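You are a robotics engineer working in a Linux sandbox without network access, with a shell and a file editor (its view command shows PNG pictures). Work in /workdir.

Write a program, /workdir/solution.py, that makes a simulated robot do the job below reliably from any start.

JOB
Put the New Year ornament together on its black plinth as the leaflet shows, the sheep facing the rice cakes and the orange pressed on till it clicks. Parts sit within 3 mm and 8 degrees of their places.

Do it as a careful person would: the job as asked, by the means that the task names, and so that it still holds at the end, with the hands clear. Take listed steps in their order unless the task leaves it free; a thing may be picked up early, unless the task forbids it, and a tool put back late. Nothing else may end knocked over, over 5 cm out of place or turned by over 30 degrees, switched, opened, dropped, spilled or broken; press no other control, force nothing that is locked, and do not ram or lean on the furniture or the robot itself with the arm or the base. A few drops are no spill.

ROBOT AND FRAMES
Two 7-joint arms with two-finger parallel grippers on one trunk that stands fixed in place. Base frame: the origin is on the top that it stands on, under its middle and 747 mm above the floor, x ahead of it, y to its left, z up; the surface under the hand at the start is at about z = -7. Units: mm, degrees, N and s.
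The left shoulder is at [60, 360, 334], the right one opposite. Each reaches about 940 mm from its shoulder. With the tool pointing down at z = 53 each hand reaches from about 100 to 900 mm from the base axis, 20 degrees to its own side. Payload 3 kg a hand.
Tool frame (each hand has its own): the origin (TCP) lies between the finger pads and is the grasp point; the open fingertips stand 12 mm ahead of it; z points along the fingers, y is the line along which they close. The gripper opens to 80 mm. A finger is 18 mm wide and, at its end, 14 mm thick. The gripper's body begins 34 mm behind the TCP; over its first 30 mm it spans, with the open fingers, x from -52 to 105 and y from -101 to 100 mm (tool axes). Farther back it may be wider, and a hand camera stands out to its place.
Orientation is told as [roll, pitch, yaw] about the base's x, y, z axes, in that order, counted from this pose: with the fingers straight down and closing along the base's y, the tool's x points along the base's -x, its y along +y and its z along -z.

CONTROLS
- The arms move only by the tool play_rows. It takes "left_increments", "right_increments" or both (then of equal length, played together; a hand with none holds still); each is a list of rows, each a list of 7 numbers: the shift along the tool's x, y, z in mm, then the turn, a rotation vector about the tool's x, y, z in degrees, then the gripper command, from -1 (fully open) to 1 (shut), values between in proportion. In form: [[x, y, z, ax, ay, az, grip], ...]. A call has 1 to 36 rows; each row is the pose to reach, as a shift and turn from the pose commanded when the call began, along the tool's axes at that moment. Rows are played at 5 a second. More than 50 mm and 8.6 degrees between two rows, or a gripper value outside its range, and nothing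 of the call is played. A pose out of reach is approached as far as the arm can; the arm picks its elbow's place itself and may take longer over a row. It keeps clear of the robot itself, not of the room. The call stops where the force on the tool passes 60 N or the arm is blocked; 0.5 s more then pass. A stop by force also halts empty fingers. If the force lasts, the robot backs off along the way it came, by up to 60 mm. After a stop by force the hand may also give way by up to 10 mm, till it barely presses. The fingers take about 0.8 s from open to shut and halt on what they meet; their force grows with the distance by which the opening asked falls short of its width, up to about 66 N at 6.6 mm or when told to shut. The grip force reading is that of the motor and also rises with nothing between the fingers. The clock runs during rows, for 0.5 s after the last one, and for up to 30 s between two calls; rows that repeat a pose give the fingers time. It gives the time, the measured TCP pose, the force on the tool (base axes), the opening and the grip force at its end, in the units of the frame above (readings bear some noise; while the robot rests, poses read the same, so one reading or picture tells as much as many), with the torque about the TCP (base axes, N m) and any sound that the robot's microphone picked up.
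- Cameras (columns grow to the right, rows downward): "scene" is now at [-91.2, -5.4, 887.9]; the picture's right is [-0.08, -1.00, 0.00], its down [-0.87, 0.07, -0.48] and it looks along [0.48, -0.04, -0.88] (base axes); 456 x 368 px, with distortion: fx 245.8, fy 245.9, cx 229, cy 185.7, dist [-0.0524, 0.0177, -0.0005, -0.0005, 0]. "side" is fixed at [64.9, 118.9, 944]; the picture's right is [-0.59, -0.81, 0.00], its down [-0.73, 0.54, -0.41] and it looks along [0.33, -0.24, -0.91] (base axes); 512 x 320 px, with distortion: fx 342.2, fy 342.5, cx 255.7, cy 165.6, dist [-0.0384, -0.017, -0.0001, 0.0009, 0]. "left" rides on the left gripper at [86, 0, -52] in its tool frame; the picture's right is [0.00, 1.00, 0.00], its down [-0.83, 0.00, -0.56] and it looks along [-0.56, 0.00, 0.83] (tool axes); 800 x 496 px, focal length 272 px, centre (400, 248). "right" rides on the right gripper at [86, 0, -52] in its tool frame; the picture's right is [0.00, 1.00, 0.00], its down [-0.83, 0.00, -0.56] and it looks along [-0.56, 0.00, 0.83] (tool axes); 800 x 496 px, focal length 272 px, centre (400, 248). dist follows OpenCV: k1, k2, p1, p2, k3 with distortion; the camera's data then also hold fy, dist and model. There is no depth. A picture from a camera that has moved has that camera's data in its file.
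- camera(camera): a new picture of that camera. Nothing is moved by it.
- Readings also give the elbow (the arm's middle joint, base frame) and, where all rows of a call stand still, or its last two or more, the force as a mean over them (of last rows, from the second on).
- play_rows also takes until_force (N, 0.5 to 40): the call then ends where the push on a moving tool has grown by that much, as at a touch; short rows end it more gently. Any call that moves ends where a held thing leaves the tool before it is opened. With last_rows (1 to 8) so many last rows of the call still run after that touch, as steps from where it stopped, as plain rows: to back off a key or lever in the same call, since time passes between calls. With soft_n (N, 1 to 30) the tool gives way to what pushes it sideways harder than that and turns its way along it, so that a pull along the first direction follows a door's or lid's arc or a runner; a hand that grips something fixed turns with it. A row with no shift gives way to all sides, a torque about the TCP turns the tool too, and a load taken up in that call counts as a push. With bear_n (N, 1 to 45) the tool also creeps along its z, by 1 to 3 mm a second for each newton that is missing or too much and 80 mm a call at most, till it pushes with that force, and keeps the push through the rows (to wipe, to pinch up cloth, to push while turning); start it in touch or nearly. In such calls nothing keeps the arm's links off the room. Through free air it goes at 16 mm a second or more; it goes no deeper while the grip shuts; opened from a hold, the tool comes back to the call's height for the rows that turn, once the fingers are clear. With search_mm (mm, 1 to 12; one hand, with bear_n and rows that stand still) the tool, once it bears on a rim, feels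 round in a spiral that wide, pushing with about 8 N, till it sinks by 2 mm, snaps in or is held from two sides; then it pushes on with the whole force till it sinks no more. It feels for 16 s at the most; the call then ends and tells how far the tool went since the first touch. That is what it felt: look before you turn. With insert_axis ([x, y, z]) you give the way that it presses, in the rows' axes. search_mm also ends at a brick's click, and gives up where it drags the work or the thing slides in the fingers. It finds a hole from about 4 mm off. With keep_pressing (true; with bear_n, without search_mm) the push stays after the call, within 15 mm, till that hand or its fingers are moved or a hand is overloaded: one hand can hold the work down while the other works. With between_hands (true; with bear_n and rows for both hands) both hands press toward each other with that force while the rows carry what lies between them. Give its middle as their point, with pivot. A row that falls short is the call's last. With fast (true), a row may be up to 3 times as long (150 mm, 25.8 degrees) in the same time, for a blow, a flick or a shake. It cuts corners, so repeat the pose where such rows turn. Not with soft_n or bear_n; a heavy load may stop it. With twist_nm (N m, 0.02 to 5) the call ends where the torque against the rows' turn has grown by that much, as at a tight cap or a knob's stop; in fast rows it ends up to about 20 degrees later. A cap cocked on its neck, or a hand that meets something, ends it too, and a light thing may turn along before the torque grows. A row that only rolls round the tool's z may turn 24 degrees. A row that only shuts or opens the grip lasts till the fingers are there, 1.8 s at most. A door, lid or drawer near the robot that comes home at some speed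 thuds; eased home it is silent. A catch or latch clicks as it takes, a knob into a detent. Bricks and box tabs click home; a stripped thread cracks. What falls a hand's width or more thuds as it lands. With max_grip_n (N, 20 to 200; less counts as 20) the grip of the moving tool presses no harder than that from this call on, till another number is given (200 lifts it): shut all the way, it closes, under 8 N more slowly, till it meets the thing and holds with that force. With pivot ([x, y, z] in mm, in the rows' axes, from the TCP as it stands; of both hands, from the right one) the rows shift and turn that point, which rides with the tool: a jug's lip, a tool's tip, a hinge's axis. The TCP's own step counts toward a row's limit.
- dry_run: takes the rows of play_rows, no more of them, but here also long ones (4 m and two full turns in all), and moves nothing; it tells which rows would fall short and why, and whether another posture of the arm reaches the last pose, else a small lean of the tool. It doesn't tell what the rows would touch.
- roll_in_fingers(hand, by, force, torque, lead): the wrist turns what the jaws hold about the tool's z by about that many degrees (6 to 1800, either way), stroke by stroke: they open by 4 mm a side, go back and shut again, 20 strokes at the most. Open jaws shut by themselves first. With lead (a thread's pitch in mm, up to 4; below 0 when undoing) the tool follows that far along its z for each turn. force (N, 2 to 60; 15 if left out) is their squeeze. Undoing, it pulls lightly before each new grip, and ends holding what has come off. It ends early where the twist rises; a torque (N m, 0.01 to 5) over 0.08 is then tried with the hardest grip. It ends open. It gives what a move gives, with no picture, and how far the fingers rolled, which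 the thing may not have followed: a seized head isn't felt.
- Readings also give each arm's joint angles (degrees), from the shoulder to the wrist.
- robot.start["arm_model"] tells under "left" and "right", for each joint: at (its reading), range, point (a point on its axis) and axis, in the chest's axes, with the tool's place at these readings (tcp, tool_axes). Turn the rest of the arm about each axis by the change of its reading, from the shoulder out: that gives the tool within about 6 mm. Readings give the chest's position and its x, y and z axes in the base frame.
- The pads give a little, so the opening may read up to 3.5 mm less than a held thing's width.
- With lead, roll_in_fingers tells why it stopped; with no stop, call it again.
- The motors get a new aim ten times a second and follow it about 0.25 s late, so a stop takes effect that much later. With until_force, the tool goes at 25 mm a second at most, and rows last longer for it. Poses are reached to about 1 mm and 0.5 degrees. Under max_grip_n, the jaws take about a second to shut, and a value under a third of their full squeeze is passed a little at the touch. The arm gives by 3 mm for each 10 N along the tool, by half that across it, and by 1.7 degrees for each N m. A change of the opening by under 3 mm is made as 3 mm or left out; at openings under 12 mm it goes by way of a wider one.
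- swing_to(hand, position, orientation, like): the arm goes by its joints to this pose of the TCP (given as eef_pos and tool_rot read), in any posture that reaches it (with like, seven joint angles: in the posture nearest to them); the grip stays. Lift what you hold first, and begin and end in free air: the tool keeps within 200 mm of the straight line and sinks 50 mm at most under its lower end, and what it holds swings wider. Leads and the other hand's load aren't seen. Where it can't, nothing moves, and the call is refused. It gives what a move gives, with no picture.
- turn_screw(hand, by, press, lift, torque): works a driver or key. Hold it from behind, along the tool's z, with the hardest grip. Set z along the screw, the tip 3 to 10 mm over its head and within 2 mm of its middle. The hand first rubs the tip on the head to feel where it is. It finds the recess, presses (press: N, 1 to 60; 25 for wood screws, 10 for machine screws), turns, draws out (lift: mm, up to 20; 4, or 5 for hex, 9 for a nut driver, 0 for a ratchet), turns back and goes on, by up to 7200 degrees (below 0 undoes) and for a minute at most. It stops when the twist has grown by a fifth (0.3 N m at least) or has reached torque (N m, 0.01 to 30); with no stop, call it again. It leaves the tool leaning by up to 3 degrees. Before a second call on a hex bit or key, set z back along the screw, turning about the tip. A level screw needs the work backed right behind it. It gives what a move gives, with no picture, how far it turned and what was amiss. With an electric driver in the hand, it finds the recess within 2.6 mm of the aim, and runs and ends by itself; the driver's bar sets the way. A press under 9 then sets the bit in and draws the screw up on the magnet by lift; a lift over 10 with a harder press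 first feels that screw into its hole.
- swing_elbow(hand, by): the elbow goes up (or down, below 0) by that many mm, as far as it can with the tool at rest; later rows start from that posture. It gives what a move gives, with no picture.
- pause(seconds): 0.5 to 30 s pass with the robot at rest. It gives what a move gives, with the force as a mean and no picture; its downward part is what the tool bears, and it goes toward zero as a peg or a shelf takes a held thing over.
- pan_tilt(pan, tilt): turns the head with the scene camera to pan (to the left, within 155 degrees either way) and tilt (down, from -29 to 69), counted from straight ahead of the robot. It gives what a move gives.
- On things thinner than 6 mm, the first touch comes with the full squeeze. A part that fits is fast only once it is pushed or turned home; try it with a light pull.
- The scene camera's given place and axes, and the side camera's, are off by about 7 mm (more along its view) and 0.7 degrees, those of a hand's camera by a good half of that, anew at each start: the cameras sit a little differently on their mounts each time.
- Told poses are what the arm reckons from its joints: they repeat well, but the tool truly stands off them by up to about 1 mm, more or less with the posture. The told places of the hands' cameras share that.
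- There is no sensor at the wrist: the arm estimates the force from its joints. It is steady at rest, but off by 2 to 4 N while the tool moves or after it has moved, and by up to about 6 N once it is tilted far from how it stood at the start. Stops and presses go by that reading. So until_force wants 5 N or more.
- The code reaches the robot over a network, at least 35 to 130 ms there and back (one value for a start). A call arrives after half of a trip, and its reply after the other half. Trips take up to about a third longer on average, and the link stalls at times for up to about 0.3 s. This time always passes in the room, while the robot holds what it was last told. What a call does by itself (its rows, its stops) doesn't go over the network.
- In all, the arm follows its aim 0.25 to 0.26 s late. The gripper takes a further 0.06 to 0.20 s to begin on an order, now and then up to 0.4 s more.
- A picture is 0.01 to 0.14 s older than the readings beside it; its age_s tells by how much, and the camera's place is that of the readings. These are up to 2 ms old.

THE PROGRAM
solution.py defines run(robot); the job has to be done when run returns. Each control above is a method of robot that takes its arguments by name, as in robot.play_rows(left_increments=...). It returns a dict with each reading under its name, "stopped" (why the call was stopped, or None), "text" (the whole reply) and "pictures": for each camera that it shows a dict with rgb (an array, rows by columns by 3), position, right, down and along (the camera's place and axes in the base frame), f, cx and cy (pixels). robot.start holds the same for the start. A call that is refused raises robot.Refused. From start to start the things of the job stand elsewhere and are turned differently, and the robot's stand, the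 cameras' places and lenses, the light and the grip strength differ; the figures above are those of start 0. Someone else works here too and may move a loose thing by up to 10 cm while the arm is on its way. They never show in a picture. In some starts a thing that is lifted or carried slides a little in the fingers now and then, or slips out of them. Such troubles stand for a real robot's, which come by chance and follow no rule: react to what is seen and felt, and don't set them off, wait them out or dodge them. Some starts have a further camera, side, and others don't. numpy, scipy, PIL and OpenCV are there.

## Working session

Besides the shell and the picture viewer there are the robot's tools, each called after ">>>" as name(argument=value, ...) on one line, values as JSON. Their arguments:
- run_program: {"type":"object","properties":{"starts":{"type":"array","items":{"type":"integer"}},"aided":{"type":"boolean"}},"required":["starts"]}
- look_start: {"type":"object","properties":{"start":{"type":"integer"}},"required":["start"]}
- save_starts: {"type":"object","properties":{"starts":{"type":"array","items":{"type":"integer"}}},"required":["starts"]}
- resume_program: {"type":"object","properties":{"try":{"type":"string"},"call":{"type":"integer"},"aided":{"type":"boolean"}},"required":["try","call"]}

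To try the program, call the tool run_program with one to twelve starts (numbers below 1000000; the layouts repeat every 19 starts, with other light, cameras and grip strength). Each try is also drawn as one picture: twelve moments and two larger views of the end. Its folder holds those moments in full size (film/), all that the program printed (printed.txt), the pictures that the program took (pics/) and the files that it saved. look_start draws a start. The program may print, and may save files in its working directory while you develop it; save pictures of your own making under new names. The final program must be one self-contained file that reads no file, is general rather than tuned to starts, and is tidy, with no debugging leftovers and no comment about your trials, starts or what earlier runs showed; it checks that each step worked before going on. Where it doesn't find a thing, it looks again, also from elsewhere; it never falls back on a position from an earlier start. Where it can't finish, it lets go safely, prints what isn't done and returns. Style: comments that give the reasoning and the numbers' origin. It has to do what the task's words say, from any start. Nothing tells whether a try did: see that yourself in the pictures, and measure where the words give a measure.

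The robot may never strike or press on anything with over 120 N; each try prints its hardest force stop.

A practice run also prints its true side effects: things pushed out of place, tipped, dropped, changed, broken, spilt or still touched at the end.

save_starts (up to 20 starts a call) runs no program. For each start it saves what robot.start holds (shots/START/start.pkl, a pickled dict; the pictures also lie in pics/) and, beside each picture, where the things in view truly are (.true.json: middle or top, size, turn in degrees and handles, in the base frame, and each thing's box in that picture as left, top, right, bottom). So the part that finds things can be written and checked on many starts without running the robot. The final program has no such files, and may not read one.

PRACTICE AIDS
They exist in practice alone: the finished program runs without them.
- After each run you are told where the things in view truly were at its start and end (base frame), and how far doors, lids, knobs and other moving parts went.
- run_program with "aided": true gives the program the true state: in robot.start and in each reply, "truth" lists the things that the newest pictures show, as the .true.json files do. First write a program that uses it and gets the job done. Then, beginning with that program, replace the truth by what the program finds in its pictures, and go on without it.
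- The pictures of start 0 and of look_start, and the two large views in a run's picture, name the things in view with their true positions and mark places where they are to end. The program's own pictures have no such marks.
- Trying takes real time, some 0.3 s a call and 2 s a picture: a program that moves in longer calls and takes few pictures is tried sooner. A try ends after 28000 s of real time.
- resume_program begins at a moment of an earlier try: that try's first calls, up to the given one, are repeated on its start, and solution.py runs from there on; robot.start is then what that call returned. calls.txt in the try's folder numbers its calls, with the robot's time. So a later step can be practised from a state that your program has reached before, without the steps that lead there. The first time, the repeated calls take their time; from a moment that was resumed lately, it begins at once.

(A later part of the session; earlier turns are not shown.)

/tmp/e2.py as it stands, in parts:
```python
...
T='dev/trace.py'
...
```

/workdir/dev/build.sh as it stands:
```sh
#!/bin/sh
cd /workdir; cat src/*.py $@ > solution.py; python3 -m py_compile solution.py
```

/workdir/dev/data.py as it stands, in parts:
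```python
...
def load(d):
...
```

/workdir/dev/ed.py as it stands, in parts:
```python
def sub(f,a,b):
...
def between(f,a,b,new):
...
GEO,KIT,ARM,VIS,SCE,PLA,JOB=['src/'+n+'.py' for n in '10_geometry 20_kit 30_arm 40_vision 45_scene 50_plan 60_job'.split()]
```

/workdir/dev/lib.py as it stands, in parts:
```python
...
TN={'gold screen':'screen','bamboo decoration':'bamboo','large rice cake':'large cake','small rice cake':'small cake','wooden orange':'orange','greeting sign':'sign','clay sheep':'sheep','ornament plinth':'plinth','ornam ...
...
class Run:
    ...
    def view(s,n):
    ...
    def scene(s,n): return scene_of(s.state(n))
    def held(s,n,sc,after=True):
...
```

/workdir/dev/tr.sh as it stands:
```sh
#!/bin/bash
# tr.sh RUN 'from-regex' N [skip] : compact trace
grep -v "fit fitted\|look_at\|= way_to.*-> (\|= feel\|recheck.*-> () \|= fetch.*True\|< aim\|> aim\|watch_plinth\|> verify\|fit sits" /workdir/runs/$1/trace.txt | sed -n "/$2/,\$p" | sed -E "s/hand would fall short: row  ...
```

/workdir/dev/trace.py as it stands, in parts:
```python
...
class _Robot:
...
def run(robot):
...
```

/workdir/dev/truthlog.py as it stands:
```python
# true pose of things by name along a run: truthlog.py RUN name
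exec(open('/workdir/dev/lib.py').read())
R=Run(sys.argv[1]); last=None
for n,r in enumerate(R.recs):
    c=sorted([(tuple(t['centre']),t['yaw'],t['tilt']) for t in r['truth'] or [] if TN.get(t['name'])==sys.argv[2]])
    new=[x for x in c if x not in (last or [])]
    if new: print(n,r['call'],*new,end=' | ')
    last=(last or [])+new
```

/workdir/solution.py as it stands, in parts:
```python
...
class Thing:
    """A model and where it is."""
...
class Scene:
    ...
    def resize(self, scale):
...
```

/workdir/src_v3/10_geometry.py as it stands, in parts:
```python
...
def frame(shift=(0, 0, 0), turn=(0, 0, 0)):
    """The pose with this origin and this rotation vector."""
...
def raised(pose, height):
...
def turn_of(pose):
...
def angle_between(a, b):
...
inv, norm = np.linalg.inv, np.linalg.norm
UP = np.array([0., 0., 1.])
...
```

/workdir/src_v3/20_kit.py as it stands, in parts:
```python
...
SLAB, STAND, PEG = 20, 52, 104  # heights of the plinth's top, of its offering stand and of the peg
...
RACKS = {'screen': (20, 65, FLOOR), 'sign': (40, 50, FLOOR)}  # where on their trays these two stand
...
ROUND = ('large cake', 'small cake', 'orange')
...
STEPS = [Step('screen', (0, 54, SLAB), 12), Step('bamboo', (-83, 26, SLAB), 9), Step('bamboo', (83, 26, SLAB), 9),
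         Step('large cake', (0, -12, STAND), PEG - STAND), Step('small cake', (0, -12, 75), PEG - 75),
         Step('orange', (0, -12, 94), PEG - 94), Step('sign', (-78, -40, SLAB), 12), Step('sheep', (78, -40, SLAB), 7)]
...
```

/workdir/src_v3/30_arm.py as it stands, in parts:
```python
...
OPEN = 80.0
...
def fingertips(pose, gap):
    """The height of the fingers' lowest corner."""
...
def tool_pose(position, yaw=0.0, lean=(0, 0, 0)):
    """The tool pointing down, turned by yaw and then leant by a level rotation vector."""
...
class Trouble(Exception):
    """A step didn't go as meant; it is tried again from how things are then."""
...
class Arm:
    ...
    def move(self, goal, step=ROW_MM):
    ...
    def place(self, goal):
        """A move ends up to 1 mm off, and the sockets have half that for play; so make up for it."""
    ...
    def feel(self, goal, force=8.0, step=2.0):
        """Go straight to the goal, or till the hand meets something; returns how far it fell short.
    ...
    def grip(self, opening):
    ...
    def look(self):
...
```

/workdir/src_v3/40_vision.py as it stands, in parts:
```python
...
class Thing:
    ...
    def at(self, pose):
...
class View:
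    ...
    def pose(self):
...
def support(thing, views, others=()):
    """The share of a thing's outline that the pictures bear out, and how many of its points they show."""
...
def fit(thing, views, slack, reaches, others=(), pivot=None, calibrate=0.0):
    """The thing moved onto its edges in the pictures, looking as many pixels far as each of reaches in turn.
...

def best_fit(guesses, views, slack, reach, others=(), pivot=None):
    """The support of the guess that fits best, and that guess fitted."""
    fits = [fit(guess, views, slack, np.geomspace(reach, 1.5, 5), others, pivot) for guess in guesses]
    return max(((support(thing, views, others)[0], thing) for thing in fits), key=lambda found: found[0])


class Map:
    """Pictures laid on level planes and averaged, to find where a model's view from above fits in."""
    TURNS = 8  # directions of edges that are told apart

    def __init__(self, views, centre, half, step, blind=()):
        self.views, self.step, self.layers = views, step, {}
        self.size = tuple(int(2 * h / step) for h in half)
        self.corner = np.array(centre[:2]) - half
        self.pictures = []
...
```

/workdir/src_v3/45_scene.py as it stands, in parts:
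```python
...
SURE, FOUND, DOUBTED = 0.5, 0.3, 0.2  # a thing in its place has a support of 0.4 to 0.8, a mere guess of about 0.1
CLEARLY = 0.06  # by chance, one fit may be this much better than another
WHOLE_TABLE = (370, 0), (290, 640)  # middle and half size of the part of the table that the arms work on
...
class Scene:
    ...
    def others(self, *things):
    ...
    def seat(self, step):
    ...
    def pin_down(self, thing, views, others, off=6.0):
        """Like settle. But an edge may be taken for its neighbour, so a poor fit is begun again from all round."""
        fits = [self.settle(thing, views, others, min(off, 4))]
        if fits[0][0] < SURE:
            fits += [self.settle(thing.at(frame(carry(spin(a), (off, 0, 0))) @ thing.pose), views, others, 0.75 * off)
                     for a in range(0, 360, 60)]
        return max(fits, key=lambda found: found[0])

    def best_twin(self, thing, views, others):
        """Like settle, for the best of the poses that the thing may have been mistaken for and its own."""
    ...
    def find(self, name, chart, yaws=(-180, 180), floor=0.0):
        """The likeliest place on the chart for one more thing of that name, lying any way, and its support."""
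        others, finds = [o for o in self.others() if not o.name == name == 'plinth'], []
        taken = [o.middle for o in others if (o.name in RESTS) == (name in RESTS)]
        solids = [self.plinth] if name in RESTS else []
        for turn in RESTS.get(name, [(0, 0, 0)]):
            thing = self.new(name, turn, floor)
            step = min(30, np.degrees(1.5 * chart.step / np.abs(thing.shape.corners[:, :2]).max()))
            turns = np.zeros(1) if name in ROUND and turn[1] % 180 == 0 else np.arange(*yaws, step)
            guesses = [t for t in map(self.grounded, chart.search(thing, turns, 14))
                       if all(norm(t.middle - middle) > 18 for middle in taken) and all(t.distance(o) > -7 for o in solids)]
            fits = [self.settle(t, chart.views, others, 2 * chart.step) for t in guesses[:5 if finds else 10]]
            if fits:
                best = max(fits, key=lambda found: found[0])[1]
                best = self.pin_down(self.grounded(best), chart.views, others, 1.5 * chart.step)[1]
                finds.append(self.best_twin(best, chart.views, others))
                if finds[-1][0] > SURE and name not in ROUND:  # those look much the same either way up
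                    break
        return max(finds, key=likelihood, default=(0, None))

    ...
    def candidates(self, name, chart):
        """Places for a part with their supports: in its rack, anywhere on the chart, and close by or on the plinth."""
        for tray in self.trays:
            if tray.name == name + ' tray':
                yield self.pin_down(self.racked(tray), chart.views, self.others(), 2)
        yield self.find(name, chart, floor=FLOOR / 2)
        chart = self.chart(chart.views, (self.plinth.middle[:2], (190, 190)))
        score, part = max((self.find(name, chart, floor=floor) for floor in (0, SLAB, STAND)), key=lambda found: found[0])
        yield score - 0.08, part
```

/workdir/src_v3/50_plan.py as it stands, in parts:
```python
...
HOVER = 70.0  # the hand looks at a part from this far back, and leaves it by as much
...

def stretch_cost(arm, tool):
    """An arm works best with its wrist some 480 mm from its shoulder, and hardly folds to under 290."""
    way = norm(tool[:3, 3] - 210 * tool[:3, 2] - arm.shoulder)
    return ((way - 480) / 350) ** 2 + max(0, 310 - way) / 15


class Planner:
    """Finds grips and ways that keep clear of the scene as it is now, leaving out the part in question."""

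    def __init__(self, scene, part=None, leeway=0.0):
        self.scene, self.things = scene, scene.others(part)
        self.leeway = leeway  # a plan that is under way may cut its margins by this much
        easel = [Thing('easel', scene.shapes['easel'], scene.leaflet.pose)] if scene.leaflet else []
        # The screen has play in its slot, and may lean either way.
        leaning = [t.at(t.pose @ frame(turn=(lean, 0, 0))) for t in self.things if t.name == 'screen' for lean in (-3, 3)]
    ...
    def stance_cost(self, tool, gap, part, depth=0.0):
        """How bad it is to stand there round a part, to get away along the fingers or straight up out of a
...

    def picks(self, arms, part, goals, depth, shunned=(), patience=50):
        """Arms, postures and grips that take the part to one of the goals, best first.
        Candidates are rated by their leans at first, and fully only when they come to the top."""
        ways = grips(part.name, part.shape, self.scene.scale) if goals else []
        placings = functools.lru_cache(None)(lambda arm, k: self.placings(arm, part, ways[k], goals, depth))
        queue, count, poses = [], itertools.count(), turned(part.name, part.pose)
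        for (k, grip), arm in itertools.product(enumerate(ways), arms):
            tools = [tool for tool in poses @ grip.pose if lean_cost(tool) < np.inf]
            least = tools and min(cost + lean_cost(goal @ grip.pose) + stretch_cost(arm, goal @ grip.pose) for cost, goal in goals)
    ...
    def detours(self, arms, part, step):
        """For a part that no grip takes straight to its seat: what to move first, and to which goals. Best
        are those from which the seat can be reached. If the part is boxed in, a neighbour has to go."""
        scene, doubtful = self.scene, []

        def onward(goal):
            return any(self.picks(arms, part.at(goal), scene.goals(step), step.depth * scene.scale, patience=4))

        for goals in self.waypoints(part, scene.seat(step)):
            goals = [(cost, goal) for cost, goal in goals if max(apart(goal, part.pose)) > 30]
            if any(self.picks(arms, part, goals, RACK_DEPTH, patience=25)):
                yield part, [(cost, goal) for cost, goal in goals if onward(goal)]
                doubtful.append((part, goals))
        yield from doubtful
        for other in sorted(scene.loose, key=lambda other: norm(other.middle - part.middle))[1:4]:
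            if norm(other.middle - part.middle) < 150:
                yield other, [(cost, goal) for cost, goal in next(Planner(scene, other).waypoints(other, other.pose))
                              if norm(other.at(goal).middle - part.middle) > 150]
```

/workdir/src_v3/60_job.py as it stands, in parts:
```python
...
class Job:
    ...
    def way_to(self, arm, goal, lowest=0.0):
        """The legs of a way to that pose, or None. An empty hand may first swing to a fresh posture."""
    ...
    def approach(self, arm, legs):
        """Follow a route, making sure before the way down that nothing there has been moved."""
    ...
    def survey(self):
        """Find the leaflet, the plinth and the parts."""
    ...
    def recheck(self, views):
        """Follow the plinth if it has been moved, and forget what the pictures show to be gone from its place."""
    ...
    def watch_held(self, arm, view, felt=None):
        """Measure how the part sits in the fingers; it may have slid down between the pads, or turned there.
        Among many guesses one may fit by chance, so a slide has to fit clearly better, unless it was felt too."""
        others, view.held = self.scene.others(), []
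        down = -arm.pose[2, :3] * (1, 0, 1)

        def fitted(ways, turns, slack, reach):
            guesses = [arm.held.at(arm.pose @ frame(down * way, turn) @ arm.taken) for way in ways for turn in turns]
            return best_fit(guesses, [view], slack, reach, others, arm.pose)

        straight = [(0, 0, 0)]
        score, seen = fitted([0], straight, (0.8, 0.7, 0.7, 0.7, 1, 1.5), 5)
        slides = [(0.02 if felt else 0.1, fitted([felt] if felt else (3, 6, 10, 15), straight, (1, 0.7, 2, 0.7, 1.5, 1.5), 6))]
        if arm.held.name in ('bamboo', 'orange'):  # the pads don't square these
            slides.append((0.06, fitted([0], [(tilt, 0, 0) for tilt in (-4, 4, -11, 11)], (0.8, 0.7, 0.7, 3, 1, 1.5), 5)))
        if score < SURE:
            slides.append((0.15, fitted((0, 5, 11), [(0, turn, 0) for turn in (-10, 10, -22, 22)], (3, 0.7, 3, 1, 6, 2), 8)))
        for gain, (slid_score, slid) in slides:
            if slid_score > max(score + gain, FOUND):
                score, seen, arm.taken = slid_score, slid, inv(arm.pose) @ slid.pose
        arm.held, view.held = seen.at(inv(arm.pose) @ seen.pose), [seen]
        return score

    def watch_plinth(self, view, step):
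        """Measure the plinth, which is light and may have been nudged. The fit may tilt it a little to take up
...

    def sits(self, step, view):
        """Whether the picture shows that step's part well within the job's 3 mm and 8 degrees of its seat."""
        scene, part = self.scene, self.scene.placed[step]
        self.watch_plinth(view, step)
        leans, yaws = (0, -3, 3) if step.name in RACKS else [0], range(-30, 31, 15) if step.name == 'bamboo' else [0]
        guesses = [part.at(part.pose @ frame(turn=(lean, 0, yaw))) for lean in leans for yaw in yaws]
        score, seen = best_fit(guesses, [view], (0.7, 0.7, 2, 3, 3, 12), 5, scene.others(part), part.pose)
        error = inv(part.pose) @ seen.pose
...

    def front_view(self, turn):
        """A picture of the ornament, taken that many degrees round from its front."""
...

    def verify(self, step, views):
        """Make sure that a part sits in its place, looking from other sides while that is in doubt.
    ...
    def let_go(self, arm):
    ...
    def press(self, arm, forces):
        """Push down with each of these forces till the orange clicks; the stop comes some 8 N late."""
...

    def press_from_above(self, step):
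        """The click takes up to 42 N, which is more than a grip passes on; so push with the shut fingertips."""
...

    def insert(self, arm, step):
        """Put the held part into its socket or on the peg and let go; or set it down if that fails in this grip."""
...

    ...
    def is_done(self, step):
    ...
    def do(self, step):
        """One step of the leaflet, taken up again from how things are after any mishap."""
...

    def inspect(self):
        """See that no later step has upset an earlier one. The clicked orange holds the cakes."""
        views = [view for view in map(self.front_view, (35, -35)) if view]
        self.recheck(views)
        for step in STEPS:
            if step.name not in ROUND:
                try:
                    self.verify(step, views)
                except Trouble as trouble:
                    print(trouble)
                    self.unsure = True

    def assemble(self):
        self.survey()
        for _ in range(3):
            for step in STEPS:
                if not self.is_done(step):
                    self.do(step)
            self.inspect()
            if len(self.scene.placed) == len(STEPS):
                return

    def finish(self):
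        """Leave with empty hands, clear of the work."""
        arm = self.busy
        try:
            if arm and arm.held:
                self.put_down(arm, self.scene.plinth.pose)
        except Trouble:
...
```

```bash
cd /workdir && W=150 dev/tr.sh 014_start15 'do screen' 330 | grep "play\|lower\|take\|put_down" | awk '{ $2=""; print }' | sed -E 's/play r [0-9]+ \[[^]]*\]//' | cut -c1-100 | head -100 | awk 'NR<=30 || NR>=75'; export OMP_NUM_THREADS=1; python3 dev/truthlog.py 014_start15 screen | awk 'NR%4==0' | head -30 | cut -c1-150
```

```text
80  > take screen[ 370 -190.7 4.3 -0.1 -0.1 -0.9] Pick(right [ 29 -30 0 137 0 73 30.] grip[ 0 0 87.4
87   uf8.0 | pos [373.3, -190.4, 91.3] F [-0.2, 1.4, 1.0] gap 20.0 0.1 |
88   {} | pos [373.2, -190.6, 91.3] F [-0.3, 0.6, 1.1] gap 6.0 65.4 |
98  > lower right [275.7 97.1 17.8 177.3 0 0 0 ] 11.91
102   uf8.0 | pos [276.0, 97.1, 116.7] F [0.8, -0.1, 1.8] gap 6.0 64.5 | TOUCH
108   uf8.0 | pos [277.0, 97.4, 116.8] F [1.7, 2.1, 1.1] gap 6.0 64.9 | TOUCH
114   uf8.0 | pos [275.2, 98.0, 116.3] F [0.2, 1.0, 0.8] gap 6.0 65.0 | TOUCH
120   uf8.0 | pos [276.2, 98.5, 116.5] F [0.4, 1.5, 2.6] gap 6.0 65.5 | TOUCH
126   uf8.0 | pos [276.5, 96.3, 116.7] F [-0.5, 2.1, 0.7] gap 6.0 63.9 | TOUCH
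132   uf8.0 | pos [278.2, 97.2, 116.1] F [0.1, 1.0, 2.6] gap 6.0 65.4 | TOUCH
138   uf8.0 | pos [273.9, 97.5, 116.0] F [-0.9, 0.6, 1.1] gap 6.0 64.8 | TOUCH
140  < lower -> False
148  > lower right [276.1 97.1 17.8 177.3 0 0 0 ] 11.91
152   uf8.0 | pos [277.0, 97.1, 115.7] F [0.8, 2.4, 1.9] gap 6.0 65.1 | TOUCH
157   uf8.0 | pos [277.6, 96.8, 115.9] F [0.5, 2.4, -0.1] gap 6.0 65.2 | TOUCH
163   uf8.0 | pos [275.2, 97.8, 115.3] F [0.5, 1.2, 2.3] gap 6.0 64.8 | TOUCH
169   uf8.0 | pos [276.5, 98.0, 115.4] F [-0.5, 0.4, 1.1] gap 6.0 65.1 | TOUCH
175   uf8.0 | pos [276.1, 95.7, 117.8] F [-0.5, 0.8, -0.9] gap 6.0 64.8 | TOUCH
181   uf8.0 | pos [279.6, 97.4, 115.1] F [-0.8, 1.9, 2.0] gap 6.0 65.0 | TOUCH
187   uf8.0 | pos [274.5, 97.1, 115.0] F [-0.8, 0.7, 2.6] gap 6.0 65.3 | TOUCH
189  < lower -> False
197  > lower right [276 97 17.9 177.3 0 0 0 ] 11.91
201   uf8.0 | pos [276.6, 97.9, 115.0] F [-1.0, 1.6, 2.1] gap 6.0 65.2 | TOUCH
207   uf8.0 | pos [277.6, 96.9, 115.0] F [-1.2, 0.4, 1.8] gap 6.0 65.0 | TOUCH
213   uf8.0 | pos [275.6, 97.3, 114.6] F [0.0, 1.1, 2.0] gap 6.0 65.5 | TOUCH
219   uf8.0 | pos [276.4, 97.9, 114.6] F [-0.4, 0.6, 2.2] gap 6.0 64.9 | TOUCH
225   uf8.0 | pos [275.8, 96.7, 114.8] F [0.1, 1.3, 3.0] gap 6.0 64.8 | TOUCH
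231   uf8.0 | pos [279.0, 97.2, 114.3] F [-0.8, 2.0, 1.2] gap 6.0 64.7 | TOUCH
237   uf8.0 | pos [273.2, 97.1, 114.4] F [0.4, 1.2, 2.7] gap 6.0 65.4 | TOUCH
239  < lower -> False
417   {} | pos [355.8, 64.0, 76.1] F [0.6, -0.1, 1.6] gap 28.6 0.1 |
425  > take large cake[392 204.2 3.9 0.2 0 -32.1] Pick(left [ 26 -30 0 137 0 73 -6.] grip[ 2.8 0 21.
433  play l 9 [0 -0.4 24.8 0.2 -0.2 -0.1 -0.7] uf8.0 | pos [393.8, 202.4, 26.4] F [1.4, 0.5, 2.3] ga
434  play l 2 [0 0 0 0 0 0 1.] {} | pos [393.6, 202.4, 26.2] F [1.5, 0.6, 2.4] gap 53.3 64.4 |
444  > lower left [272.5 31.6 49.9 117 0 0 0 ] 51.62
448  play l 28 [-14.5 0.6 53.1 0 -0.1 -0.2 1 ] uf8.0 | pos [274.2, 29.5, 71.7] F [0.1, 1.0, 3.3] gap
448  < lower -> True
449  play l 2 [ 0 0 0 0 0 0 -0.6] {} | pos [275.1, 29.7, 71.7] F [1.0, 1.3, 3.2] gap 64.5 0.0 |
456  > take small cake[ 304.1 -303.7 4.8 -0.1 0 28.3] Pick(left [ 70 -30 0 137 0 73 98.] grip[ 0 0 1
465  play l 9 [ 0.1 0.2 25.5 -0.1 -0.4 0.1 -0.4] uf8.0 | pos [303.0, -305.2, 18.2] F [0.9, 1.7, 3.6]
466  play l 2 [ 0 0 0 0 0 0 1.] {} | pos [302.5, -305.0, 18.2] F [0.0, 1.6, 3.9] gap 41.9 65.1 |
476  > lower left [272.3 31.4 72.3 87.2 0 0 0 ] 28.79
480  play l 17 [-0.6 -0.2 32.4 -0.2 0.1 -0.2 1 ] uf8.0 | pos [272.8, 31.6, 86.2] F [0.6, 1.5, 2.7] g
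480  < lower -> True
481  play l 2 [ 0 0 0 0 0 0 -0.3] {} | pos [272.7, 31.6, 86.1] F [0.7, 1.3, 1.8] gap 52.8 0.1 |
580  > take orange[245.5 309.7 -2 0.3 0.2 -2.2] Pick(right [ 68 -30 0 137 0 73 71.] grip[ 2.5 0 16.2
588   uf8.0 | pos [248.0, 308.9, 14.2] F [-0.4, 1.1, 2.3] gap 43.9 0.0 |
589   {} | pos [248.4, 309.2, 14.4] F [-1.4, 0.3, 0.8] gap 27.3 65.0 |
591  > put_down right [272.7 31.6 91.3 177.2 0 0 0 ] [36]
598  > lower right [ 404 -296 5.5 -62.8 0 0 0 ] 17.87
602   uf8.0 | pos [401.8, -293.5, 20.9] F [0.7, 1.8, 1.2] gap 27.3 64.9 |
602  < lower -> True
603   {} | pos [401.8, -293.5, 20.8] F [0.7, 1.6, -0.3] gap 38.5 0.1 |
610  > take orange[ 403.5 -296.1 5.1 0 0 43.8] Pick(right [ 11 -30 0 137 0 73 -33.] grip[ 0 0 14.9 0
618   uf8.0 | pos [403.2, -295.8, 20.5] F [-0.9, 1.7, 2.6] gap 43.4 0.0 |
619   {} | pos [403.1, -296.2, 20.4] F [0.3, 2.2, 3.6] gap 27.8 64.7 |
```

```bash
cd /workdir && export OMP_NUM_THREADS=1 OPENBLAS_NUM_THREADS=1 && cat > /tmp/t.py <<'E'
exec(open('/workdir/dev/lib.py').read())
import os
for d in sys.argv[1:]:
    R=Run(d)
    L=open(f'runs/{d}/trace.txt').read().split('> inspect')[-1]
    ns=sorted({int(x) for x in re.findall(r'look_at.*view(\d+)',L)})
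    for n in ns:
        if not os.path.exists(f'runs/{d}/views/{n}.bin'): continue
        sc=R.scene(len(R.recs)); v=R.view(n); r=R.recs[n]
        J=Job.__new__(Job); J.scene=sc
        for step,part in sc.placed.items():
            if step.name!='screen': continue
            J.watch_plinth(v,step)
            c=[t for t in r['truth'] or [] if TN.get(t['name'])=='screen']; out=[]
            for lean in 0,-3.5,3.5:
                s,t=best_fit([part.at(part.pose@frame(turn=(lean,0,0)))],[v],(0.7,0.7,2,3,3,12),5,sc.others(part),part.pose)
                out.append('%.2f/%4.1f/%4.1f'%(s,turn_of(inv(part.pose)@t.pose)[0],norm((t.middle-part.middle)[:2])))
            print(d[4:],n,'true %s |'%(c and c[0]['tilt']),' '.join(out))
E
python3 /tmp/t.py 013_start2 013_start1 013_start9 014_start15 014_start12 014_start13 014_start11 014_start7 014_start14; python3 dev/truthlog.py 014_start13 screen | cut -c1-120 | tail -12
```

```text
start2 97 true 0 | 0.63/-0.1/ 0.4 0.31/-1.5/ 1.6 0.37/ 2.7/ 2.7
start2 98 true 0 | 0.61/-0.1/ 0.1 0.31/-1.3/ 1.3 0.37/ 2.6/ 2.5
start1 230 true 0 | 0.39/ 0.0/ 0.5 0.22/-1.7/ 2.0 0.17/ 3.1/ 3.0
start1 231 true 0 | 0.46/-0.1/ 0.1 0.25/-1.0/ 0.9 0.23/ 2.6/ 2.6
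start9 94 true 0 | 0.70/-0.1/ 0.3 0.36/-1.6/ 1.6 0.35/ 1.4/ 1.3
start9 95 true 0 | 0.64/-0.0/ 0.1 0.36/-1.2/ 1.1 0.35/ 1.6/ 1.5
start15 163 true 0 | 0.43/-0.3/ 0.3 0.21/-1.2/ 1.1 0.17/ 2.8/ 2.9
start15 164 true 0 | 0.52/ 0.1/ 0.4 0.24/-2.0/ 2.0 0.29/ 1.3/ 1.4
start15 165 true 0 | 0.42/-0.2/ 0.2 0.11/-2.7/ 2.7 0.14/ 2.3/ 2.0
start12 101 true 0 | 0.62/-0.3/ 0.3 0.30/-1.2/ 1.2 0.25/ 2.0/ 2.0
start12 102 true 0 | 0.55/-0.0/ 0.2 0.30/-1.2/ 1.2 0.25/ 2.1/ 2.1
start13 98 true 4 | 0.31/ 2.2/ 2.3 0.19/-3.3/ 3.5 0.62/ 4.2/ 4.1
start13 99 true 4 | 0.30/ 2.4/ 2.7 0.18/-3.5/ 3.9 0.59/ 4.1/ 4.1
start11 103 true 0 | 0.67/-0.3/ 0.3 0.34/-2.0/ 1.9 0.33/ 2.2/ 2.2
start11 104 true 0 | 0.61/-0.4/ 0.3 0.29/-2.0/ 1.9 0.32/ 1.8/ 1.8
start7 96 true 0 | 0.52/ 0.0/ 0.1 0.33/-1.1/ 1.1 0.28/ 2.3/ 2.3
start14 100 true 0 | 0.59/-0.2/ 0.2 0.33/-1.3/ 1.1 0.29/ 2.5/ 2.3
0 8 ((402.0, -399.0, 56.0), -95.0, 0) | 25 105 ((401.0, -399.0, 86.0), -95.0, 0) | 26 110 ((271.0, -120.0, 167.0), -145.
```

```bash
cd /workdir && cat dev/ed.py && cat > /tmp/e.py <<'E'
exec(open('/workdir/dev/ed.py').read())
between(VIS,'def best_fit(','class Map:','''def best_of(fits, doubt=0.0):
    """The best of some pairs of a support and a thing; to beat the first, another has to be better by doubt."""
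    return max(fits, key=lambda found: found[0] + doubt * (found is fits[0]))


def best_fit(guesses, views, slack, reach, others=(), pivot=None, doubt=0.0):
    """The support of the guess that fits best, and that guess fitted."""
    fits = [fit(guess, views, slack, np.geomspace(reach, 1.5, 5), others, pivot) for guess in guesses]
    return best_of([(support(thing, views, others)[0], thing) for thing in fits], doubt)


''')
sub(SCE,'''                     for a in range(0, 360, 60)]
        return max(fits, key=lambda found: found[0])''','''                     for a in range(0, 360, 60)]
        return best_of(fits, CHANCE)''')
sub(SCE,"CLEARLY = 0.06  # by chance, one fit may be this much better than another","CHANCE, CLEARLY = 0.04, 0.06  # by chance, a wrong fit may be better than the right one by the first, hardly by the second")
sub(SCE,"best = max(fits, key=lambda found: found[0])[1]","best = best_of(fits)[1]")
sub(SCE,"max((self.find(name, chart, floor=floor) for floor in (0, SLAB, STAND)), key=lambda found: found[0])","best_of([self.find(name, chart, floor=floor) for floor in (0, SLAB, STAND)])")
between(PLA,'def stretch_cost(','class Planner:','''def stretch_cost(arm, tool):
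    """An arm works best with its wrist some 480 mm from its shoulder. It hardly folds to under 290, and on its way
    down the wrist passes the shoulder's height."""
    wrist = tool[:3, 3] - 210 * tool[:3, 2] - arm.shoulder
    return ((norm(wrist) - 480) / 350) ** 2 + max(0, 310 - norm((*wrist[:2], max(wrist[2], 0)))) / 15


''')
sub(PLA,"patience=50","patience=200")
sub(PLA,"patience=25","patience=100")
between(JOB,'        def fitted(ways','        for gain, (slid_score','''        def fitted(ways, turns, slack, reach, along=down):
            guesses = [arm.held.at(arm.pose @ frame(np.multiply(along, way), turn) @ arm.taken) for way in ways for turn in turns]
            return best_fit(guesses, [view], slack, reach, others, arm.pose)

        straight = [(0, 0, 0)]
        score, seen = fitted([0], straight, (0.8, 0.7, 0.7, 0.7, 1, 1.5), 5)
        slides = [(0.02 if felt else 0.1, fitted([felt] if felt else (3, 6, 10, 15), straight, (1, 0.7, 2, 0.7, 1.5, 1.5), 6))]
        if arm.held.name in ('bamboo', 'orange'):  # the pads don't square these
            slides.append((CLEARLY, fitted([0], [(tilt, 0, 0) for tilt in (-4, 4, -11, 11)], (0.8, 0.7, 0.7, 3, 1, 1.5), 5)))
        if arm.held.name == 'screen' and felt:  # it is seen edge on, so a fit hardly moves it lengthwise
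            slides.append((CLEARLY, fitted((-4.5, -3, -1.5, 1.5, 3, 4.5), straight, (0.8, 0.7, 0.7, 0.7, 1, 1.5), 5, (1, 0, 0))))
        if score < SURE:
            slides.append((0.15, fitted((0, 5, 11), [(0, turn, 0) for turn in (-10, 10, -22, 22)], (3, 0.7, 3, 1, 6, 2), 8)))
''')
between(JOB,'    def sits(self','    def front_view','''    def misfit(self, step, view):
        """How that step's part stands off its seat in a picture, or None if it isn't seen there."""
        scene, part = self.scene, self.scene.placed[step]
        self.watch_plinth(view, step)
        leans, yaws = (0, -3.5, 3.5) if step.name in RACKS else [0], (0, -15, 15, -30, 30) if step.name == 'bamboo' else [0]
        guesses = [part.at(part.pose @ frame(turn=(lean, 0, yaw))) for lean in leans for yaw in yaws]
        score, seen = best_fit(guesses, [view], (0.7, 0.7, 2, 3, 3, 12), 5, scene.others(part), part.pose, CHANCE)
        twisted = step.name == 'bamboo' and scene.best_twin(seen, [view], scene.others(part))[0] > score + CLEARLY
        return inv(part.pose) @ seen.pose if score > FOUND and not twisted else None

    def sits(self, step, view):
        """Whether the picture shows that step's part well within the job's 3 mm and 8 degrees of its seat."""
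        error = self.misfit(step, view)
        if error is None:
            return False
        turn = angle_between(error[:3, 2], UP) if step.name in ROUND else norm(turn_of(error))
        return norm(error[:3, 3]) < 2.4 and turn < 6

''')
between(JOB,'    def press_from_above','    def insert(self','''    def reach_over(self, step, height, yaws, gap):
        """Bring an empty hand over a part that is in its place, and make sure that it still is. Gives the arm and
        a pose at that height on the part where there is room for the hand with that gap."""
        part = self.scene.placed[step]
        planner, stances = Planner(self.scene, part), [tool_pose((0, 0, height), yaw) for yaw in yaws]
        options = [(planner.stance_cost(part.pose @ stance, gap, part) + stretch_cost(arm, part.pose @ stance), arm, stance)
                   for arm in self.arms for stance in stances]
        for _, arm, stance in sorted((option for option in options if option[0] < np.inf), key=lambda option: option[0]):
            legs = self.way_to(arm, raised(part.pose @ stance, 50))
            if legs:
                self.approach(arm, legs)
                if self.sits(step, arm.look()):
                    return arm, part.pose @ stance
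                self.verify(step, [])
        raise Trouble(f'no hand gets over the {step.name}')

    def press_from_above(self, step):
        """The click takes up to 42 N, which is more than a grip passes on; so push with the shut fingertips."""
        arm, tool = self.reach_over(step, self.scene.shapes[step.name].corners[:, 2].max() + 12, range(0, 360, 30), 0)
        arm.clicked = False
        arm.grip(0)
        arm.place(raised(tool, 8))
        arm.feel(raised(tool, -4))
        self.press(arm, (25, 40, 40))
        arm.move(raised(arm.pose, HOVER), 15)
        arm.grip(OPEN)
        self.verify(step, [arm.look()])

    def straighten(self, step):
        """A jolt tips the screen against the side of its slot, which takes its middle 4 mm off. A pinch rights it."""
        arm, tool = self.reach_over(step, 106 * self.scene.scale, (0, 180), 34)
        arm.grip(34)
        if arm.feel(tool, step=3) < 3:
            arm.place(tool)
            arm.grip(0)
        self.let_go(arm)

''')
between(JOB,'    def inspect(self','    def finish(self','''    def inspect(self):
        """See that no later step has upset an earlier one; True if all is well. The clicked orange holds the cakes."""
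        views = [view for view in map(self.front_view, (35, -35)) if view]
        self.recheck(views)
        for step in STEPS:
            if step.name not in ROUND:
                self.verify(step, views)
        errors = [error for error in (self.misfit(STEPS[0], view) for view in views) if error is not None]
        if errors and min(angle_between(error[:3, 2], UP) for error in errors) > 2:
            self.straighten(STEPS[0])
            return False
        return True

    def assemble(self):
        self.survey()
        for _ in range(5):
            for step in STEPS:
                if not self.is_done(step):
                    self.do(step)
            try:
                if self.inspect():
                    return
            except (Trouble, self.robot.Refused) as trouble:
                print(f'Inspection: {trouble}')
                self.unsure = True
        raise Trouble('the ornament did not pass the inspection')

''')
E
python3 /tmp/e.py && cat src/10_geometry.py | head -60
```

```text
def sub(f,a,b):
    f='/workdir/'+f; s=open(f).read(); assert s.count(a)==1,(f,a[:60],s.count(a)); open(f,'w').write(s.replace(a,b))
def between(f,a,b,new):
    f='/workdir/'+f; s=open(f).read(); i=s.index(a); j=s.index(b,i) if b else len(s); open(f,'w').write(s[:i]+new+s[j:])
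GEO,KIT,ARM,VIS,SCE,PLA,JOB=['src/'+n+'.py' for n in '10_geometry 20_kit 30_arm 40_vision 45_scene 50_plan 60_job'.split()]
import collections
import functools
import heapq
import itertools
import re

import cv2
import numpy as np
from scipy.spatial import ConvexHull, cKDTree
from scipy.spatial.transform import Rotation


# ---------------------------------------------------------------- geometry
# A pose is a 4 x 4 matrix; lengths are in mm and angles in degrees.

def frame(shift=(0, 0, 0), turn=(0, 0, 0)):
    """The pose with this origin and this rotation vector."""
    pose = np.eye(4)
    pose[:3, :3] = Rotation.from_rotvec(turn, degrees=True).as_matrix()
    pose[:3, 3] = shift
    return pose


def spin(angle):
    return frame(turn=(0, 0, angle))


def raised(pose, height):
    return frame((0, 0, height)) @ pose


def backed(pose, way):
    """A tool's pose drawn back along its fingers."""
    return pose @ frame((0, 0, -way))


def carry(pose, points):
    return np.asarray(points, float) @ pose[:3, :3].T + pose[:3, 3]


def turn_of(pose):
    return Rotation.from_matrix(pose[:3, :3]).as_rotvec(degrees=True)


def heading(pose):
    return np.degrees(np.arctan2(pose[1, 0], pose[0, 0]))


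def angle_between(a, b):
    return np.degrees(np.arctan2(np.linalg.norm(np.cross(a, b)), np.dot(a, b)))


def turn_between(a, b):
    """The shortest rotation vector that takes direction a to direction b."""
    axis = np.cross(a, b)
    return axis / max(norm(axis), 1e-9) * angle_between(a, b)


def apart(a, b):
    """How many mm and how many degrees lie between two poses."""
```

```bash
cd /workdir && ls dev; grep -l dev_run dev/*; grep -n "inspect" -B2 runs/014_start13/trace.txt | cut -c1-120; tail -3 runs/014_start13/calls.txt | cut -c1-150; df -h /workdir | tail -1; du -sh runs
```

```text
boot.py
build.sh
cal.pkl
collect.py
crop.py
crops.py
data.py
ed.py
fit_bamboodecoration.pkl
fit_claysheep.pkl
fit_goldscreen.pkl
fit_greetingsign.pkl
fit_largecake.pkl
fit_riceboard.pkl
fit_smallcake.pkl
fit_woodenorange.pkl
g1.py
g2.py
k1.py
lib.py
lib0.py
m_parts.py
m_plinth.py
mont.py
plan_all.py
rect.py
score.py
sets.py
show.py
slides.py
stats.py
tr.sh
trace.py
truthlog.py
why.py
whypick.py
x_dry.py
dev/trace.py
420- 393  201          fit sits sheep 1 0.45 [-0.   0.1  0.2 -0.1  0.5  0.1]
421- 393  201        = sits sheep view97 -> True 
422: 393  201  > inspect
405 586.7 s dry_run
406 588.5 s play_rows
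407 594.5 s swing_to
/dev/vda        252G  4.2G   78G   6% /
2.5G	runs
```

```bash
cd /workdir && cat > /tmp/e.py <<'E'
exec(open('/workdir/dev/ed.py').read())
between(JOB,'def run(robot):',None,'''def run(robot):
    job, faults = Job(robot), []
    for stage in job.assemble, job.finish:
        try:
            stage()
        except Exception as error:  # whatever it was, the hands have to let go safely
            faults.append(str(error))
    faults += [f'the {step.name} is not in its place' for step in STEPS if step not in job.scene.placed]
    if not job.clicked:
        faults.append('the orange was not heard to click')
    print('Not done: ' + '; '.join(faults) if faults else 'The ornament is together.')
''')
E
python3 /tmp/e.py
cat > dev/mkresume.py <<'E'
# mkresume.py RUN view : builds solution.py that goes on from just after that view (use resume_program with the printed call)
import sys,pickle,base64,subprocess
d,n=sys.argv[1],int(sys.argv[2]); recs,end=pickle.load(open(f'/workdir/runs/{d}/views.pkl','rb'))
st=recs[n+1]['state'] if len(sys.argv)>3 else recs[n]['state']; st['busy']=recs[n]['side']
open('/tmp/resume.py','w').write(open('/workdir/dev/trace.py').read()+'''
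import base64
_st=pickle.loads(base64.b64decode(%r))
def _restore(j):
    st,sc=_st,j.scene; sc.table=st['table']; sc.resize(st['scale']); T=lambda d:d and Thing(d[0],sc.shapes[d[0]],d[1].copy())
    sc.leaflet,sc.plinth=T(st['leaflet']),T(st['plinth']); sc.trays,sc.loose,pl=[[*map(T,st[k])] for k in ('trays','loose','placed')]
    sc.placed=dict(zip([STEPS[k] for k in st['steps']],pl)); j.clicked=5 in st['steps'] and 6 in st['steps']
    for a in j.arms:
        a.mount_error=st['mounts'][a.side]; h,a.opening=st['held'][a.side]; a.held=T(h)
        if a.held: a.taken,a.width=a.held.pose,a.gap
        if a.side==st['busy']: j.busy=a
Job.survey=_restore
_rinit=_Robot.__init__
def _ri(s,r):
    _rinit(s,r); s.start={**pickle.loads(base64.b64decode(%r)),**r.start}
_Robot.__init__=_ri
'''%(base64.b64encode(pickle.dumps(st)),base64.b64encode(pickle.dumps({'arm_model':pickle.load(open('/workdir/shots/0/start.pkl','rb'))['arm_model']}))))
subprocess.run(['/workdir/dev/build.sh','/tmp/resume.py'],cwd='/workdir'); print('call',recs[n]['call'])
E
python3 dev/mkresume.py 014_start13 97; sed -n 390,395p runs/014_start13/calls.txt
```

```text
call 393
390 566.5 s play_rows
391 567.7 s play_rows
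392 569.2 s play_rows
393 569.3 s camera
394 569.7 s dry_run
395 570.6 s play_rows
```

>>> resume_program(try="014_start13", call=393, aided=true)

```text
start 13: the program ran to its end; ended at 634 s after 38 calls; force stops 0; side effects: none; picture: runs/015_start13/film.png
truly, at the start (base frame, mm): ornament plinth middle [299.0, -70.0, 44.0], turned -145.0 degrees; large rice cake middle [293.0, 112.0, 10.0], turned -89.0 degrees; small rice cake middle [294.0, -326.0, 8.0], turned -95.0 degrees; gold screen middle [402.0, -399.0, 56.0], turned -95.0 degrees; bamboo decoration middle [331.0, 275.0, 33.0], turned 3.0 degrees; bamboo decoration middle [398.0, -225.0, 33.0], turned 62.0 degrees; greeting sign middle [388.0, 114.0, 30.0], turned -89.0 degrees; clay sheep middle [268.0, -406.0, 18.0], turned -171.0 degrees; wooden orange middle [397.0, 190.0, 10.0], turned -105.0 degrees; ornament leaflet middle [565.0, -67.0, 125.0], turned -88.0 degrees; blue t-shirt middle [459.0, 430.0, 4.0], its own corners (two of the hem, then the upper outer ends) [[579.0, 455.0, 4.0], [580.0, 389.0, 1.0], [489.0, 357.0, 2.0], [490.0, 503.0, 4.0]], the middle of its top edge [584.0, 433.0, 0.0], 27% lying open; rice cake board middle [337.0, 153.0, 5.0], turned -89.0 degrees; yuzu soap middle [658.0, 437.0, 4.0], turned -89.0 degrees
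truly, at the end (base frame, mm): ornament plinth middle [242.0, -78.0, 44.0], turned -145.0 degrees; large rice cake middle [235.0, -69.0, 56.0], turned -159.0 degrees; small rice cake middle [235.0, -69.0, 76.0], turned -124.0 degrees; gold screen middle [272.0, -122.0, 69.0], turned -145.0 degrees; bamboo decoration middle [189.0, -147.0, 52.0], turned -145.0 degrees; bamboo decoration middle [324.0, -53.0, 52.0], turned -143.0 degrees; greeting sign middle [282.0, -2.0, 44.0], turned -145.0 degrees; clay sheep middle [158.0, -89.0, 32.0], turned -145.0 degrees; wooden orange middle [235.0, -69.0, 98.0], turned 96.0 degrees
The ornament is together.
```

```bash
cd /workdir && W=150 dev/tr.sh 015_start13 'inspect' 60 | grep -v "sits" ; cat dev/score.py; python3 dev/score.py 015_start13; cat dev/stats.py
```

```text
 0 0 > inspect
 20 6 play l 2 [ 0 0 0 0 0 0 0.2] {} | pos [272.3, -122.8, 168.0] F [-1.0, -1.3, 0.3] gap 34.0 0.0 | 
 21 6 play l 17 [-0.2 -1.4 49.9 0.1 0 -0.2 0.2] uf8.0 | pos [271.4, -123.0, 118.5] F [-2.5, -0.4, 0.9] gap 34.0 0.0 | 
 24 6 play l 2 [0 0 0 0 0 0 1.] {} | pos [271.5, -121.8, 117.9] F [-2.7, -0.5, 1.9] gap 5.9 53.1 | 
 25 6 play l 2 [ 0 0 0 0 0 0 0.6] {} | pos [271.7, -122.0, 117.9] F [-3.0, 0.1, 1.9] gap 16.9 0.0 | 
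 26 6 < inspect -> False 
 26 6 > inspect
 35 10 < inspect -> True 
 35 10 > finish
# final errors from the last views' truth (aided runs)
exec(open('/workdir/dev/lib.py').read())
for d in sys.argv[1:]:
    R=Run(d); T={}
    for r in R.recs[-6:]:
        for n in set(TN.get(t['name']) for t in r['truth'] or []):
            c=[t for t in r['truth'] if TN.get(t['name'])==n]
            if len(c)>=len(T.get(n,[])): T[n]=c
    p=T['plinth'][0]; s=p['size'][0]/220; P=frame((*p['centre'][:2],p['foot_top_z'][0]))@spin(p['yaw']); out=[]
    for st in STEPS:
        g=P@frame(np.multiply(st.seat,s)); t=min(T[st.name],key=lambda t:norm(t['centre']-g[:3,3])); e=carry(inv(g),(*t['centre'][:2],t['foot_top_z'][0]))
        if st.name=='sheep': e[0]+=3.3*s
        out.append('%s %.1f/%.0f/%s%s'%(st.name[:3],norm(e[:2]),e[2],'' if st.name in ROUND else 'y%.0f'%wrap(t['yaw']-p['yaw']),'t%d'%t['tilt'] if t['tilt'] else ''))
    print(d,' '.join(out))
015_start13 scr 0.7/-1/y0 bam 1.1/-1/y2 bam 0.8/-1/y0 lar 0.8/-1/ sma 0.8/-0/ ora 0.8/-0/ sig 1.0/-1/y0 she 1.2/-1/y0
# per-step summary of runs: S=search(shift) R=rub X=lower failed P=put_down !=trouble v=sits false
import sys,re
for d in sys.argv[1:]:
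    out=[]
    for l in open(f'/workdir/runs/{d}/trace.txt'):
        if m:=re.search(r'> do (\w+)',l): out.append('| '+m[1][:3])
        elif 'search_mm' in l: m=re.search(r'first touch: (\[.*?\])',l); out.append('S'+(m[1].replace(' ','') if m else '?'))
        elif "'until_force': 18" in l: out.append('R')
        elif '< lower -> False' in l: out.append('X')
        elif '> put_down' in l: out.append('P')
        elif '= bring' in l and '-> None' in l: out.append('b0')
        elif '> look_round' in l: out.append('!')
        elif '> search_table' in l: out.append('T')
        elif '> press_from' in l: out.append('ABOVE')
        elif '= sits' in l and 'False' in l: out.append('v')
        elif 'MISS' in l: out.append('MISS')
        elif '> inspect' in l: out.append('| insp')
    print(d,' '.join(out),l.split()[:2])
```

```bash
cd /workdir && dev/build.sh dev/trace.py && python3 -c "import solution" && rm -rf runs/00[1-5]_* runs/01[01]_*/pics runs/01[23]_*/pics
```

```text
(no output)
```

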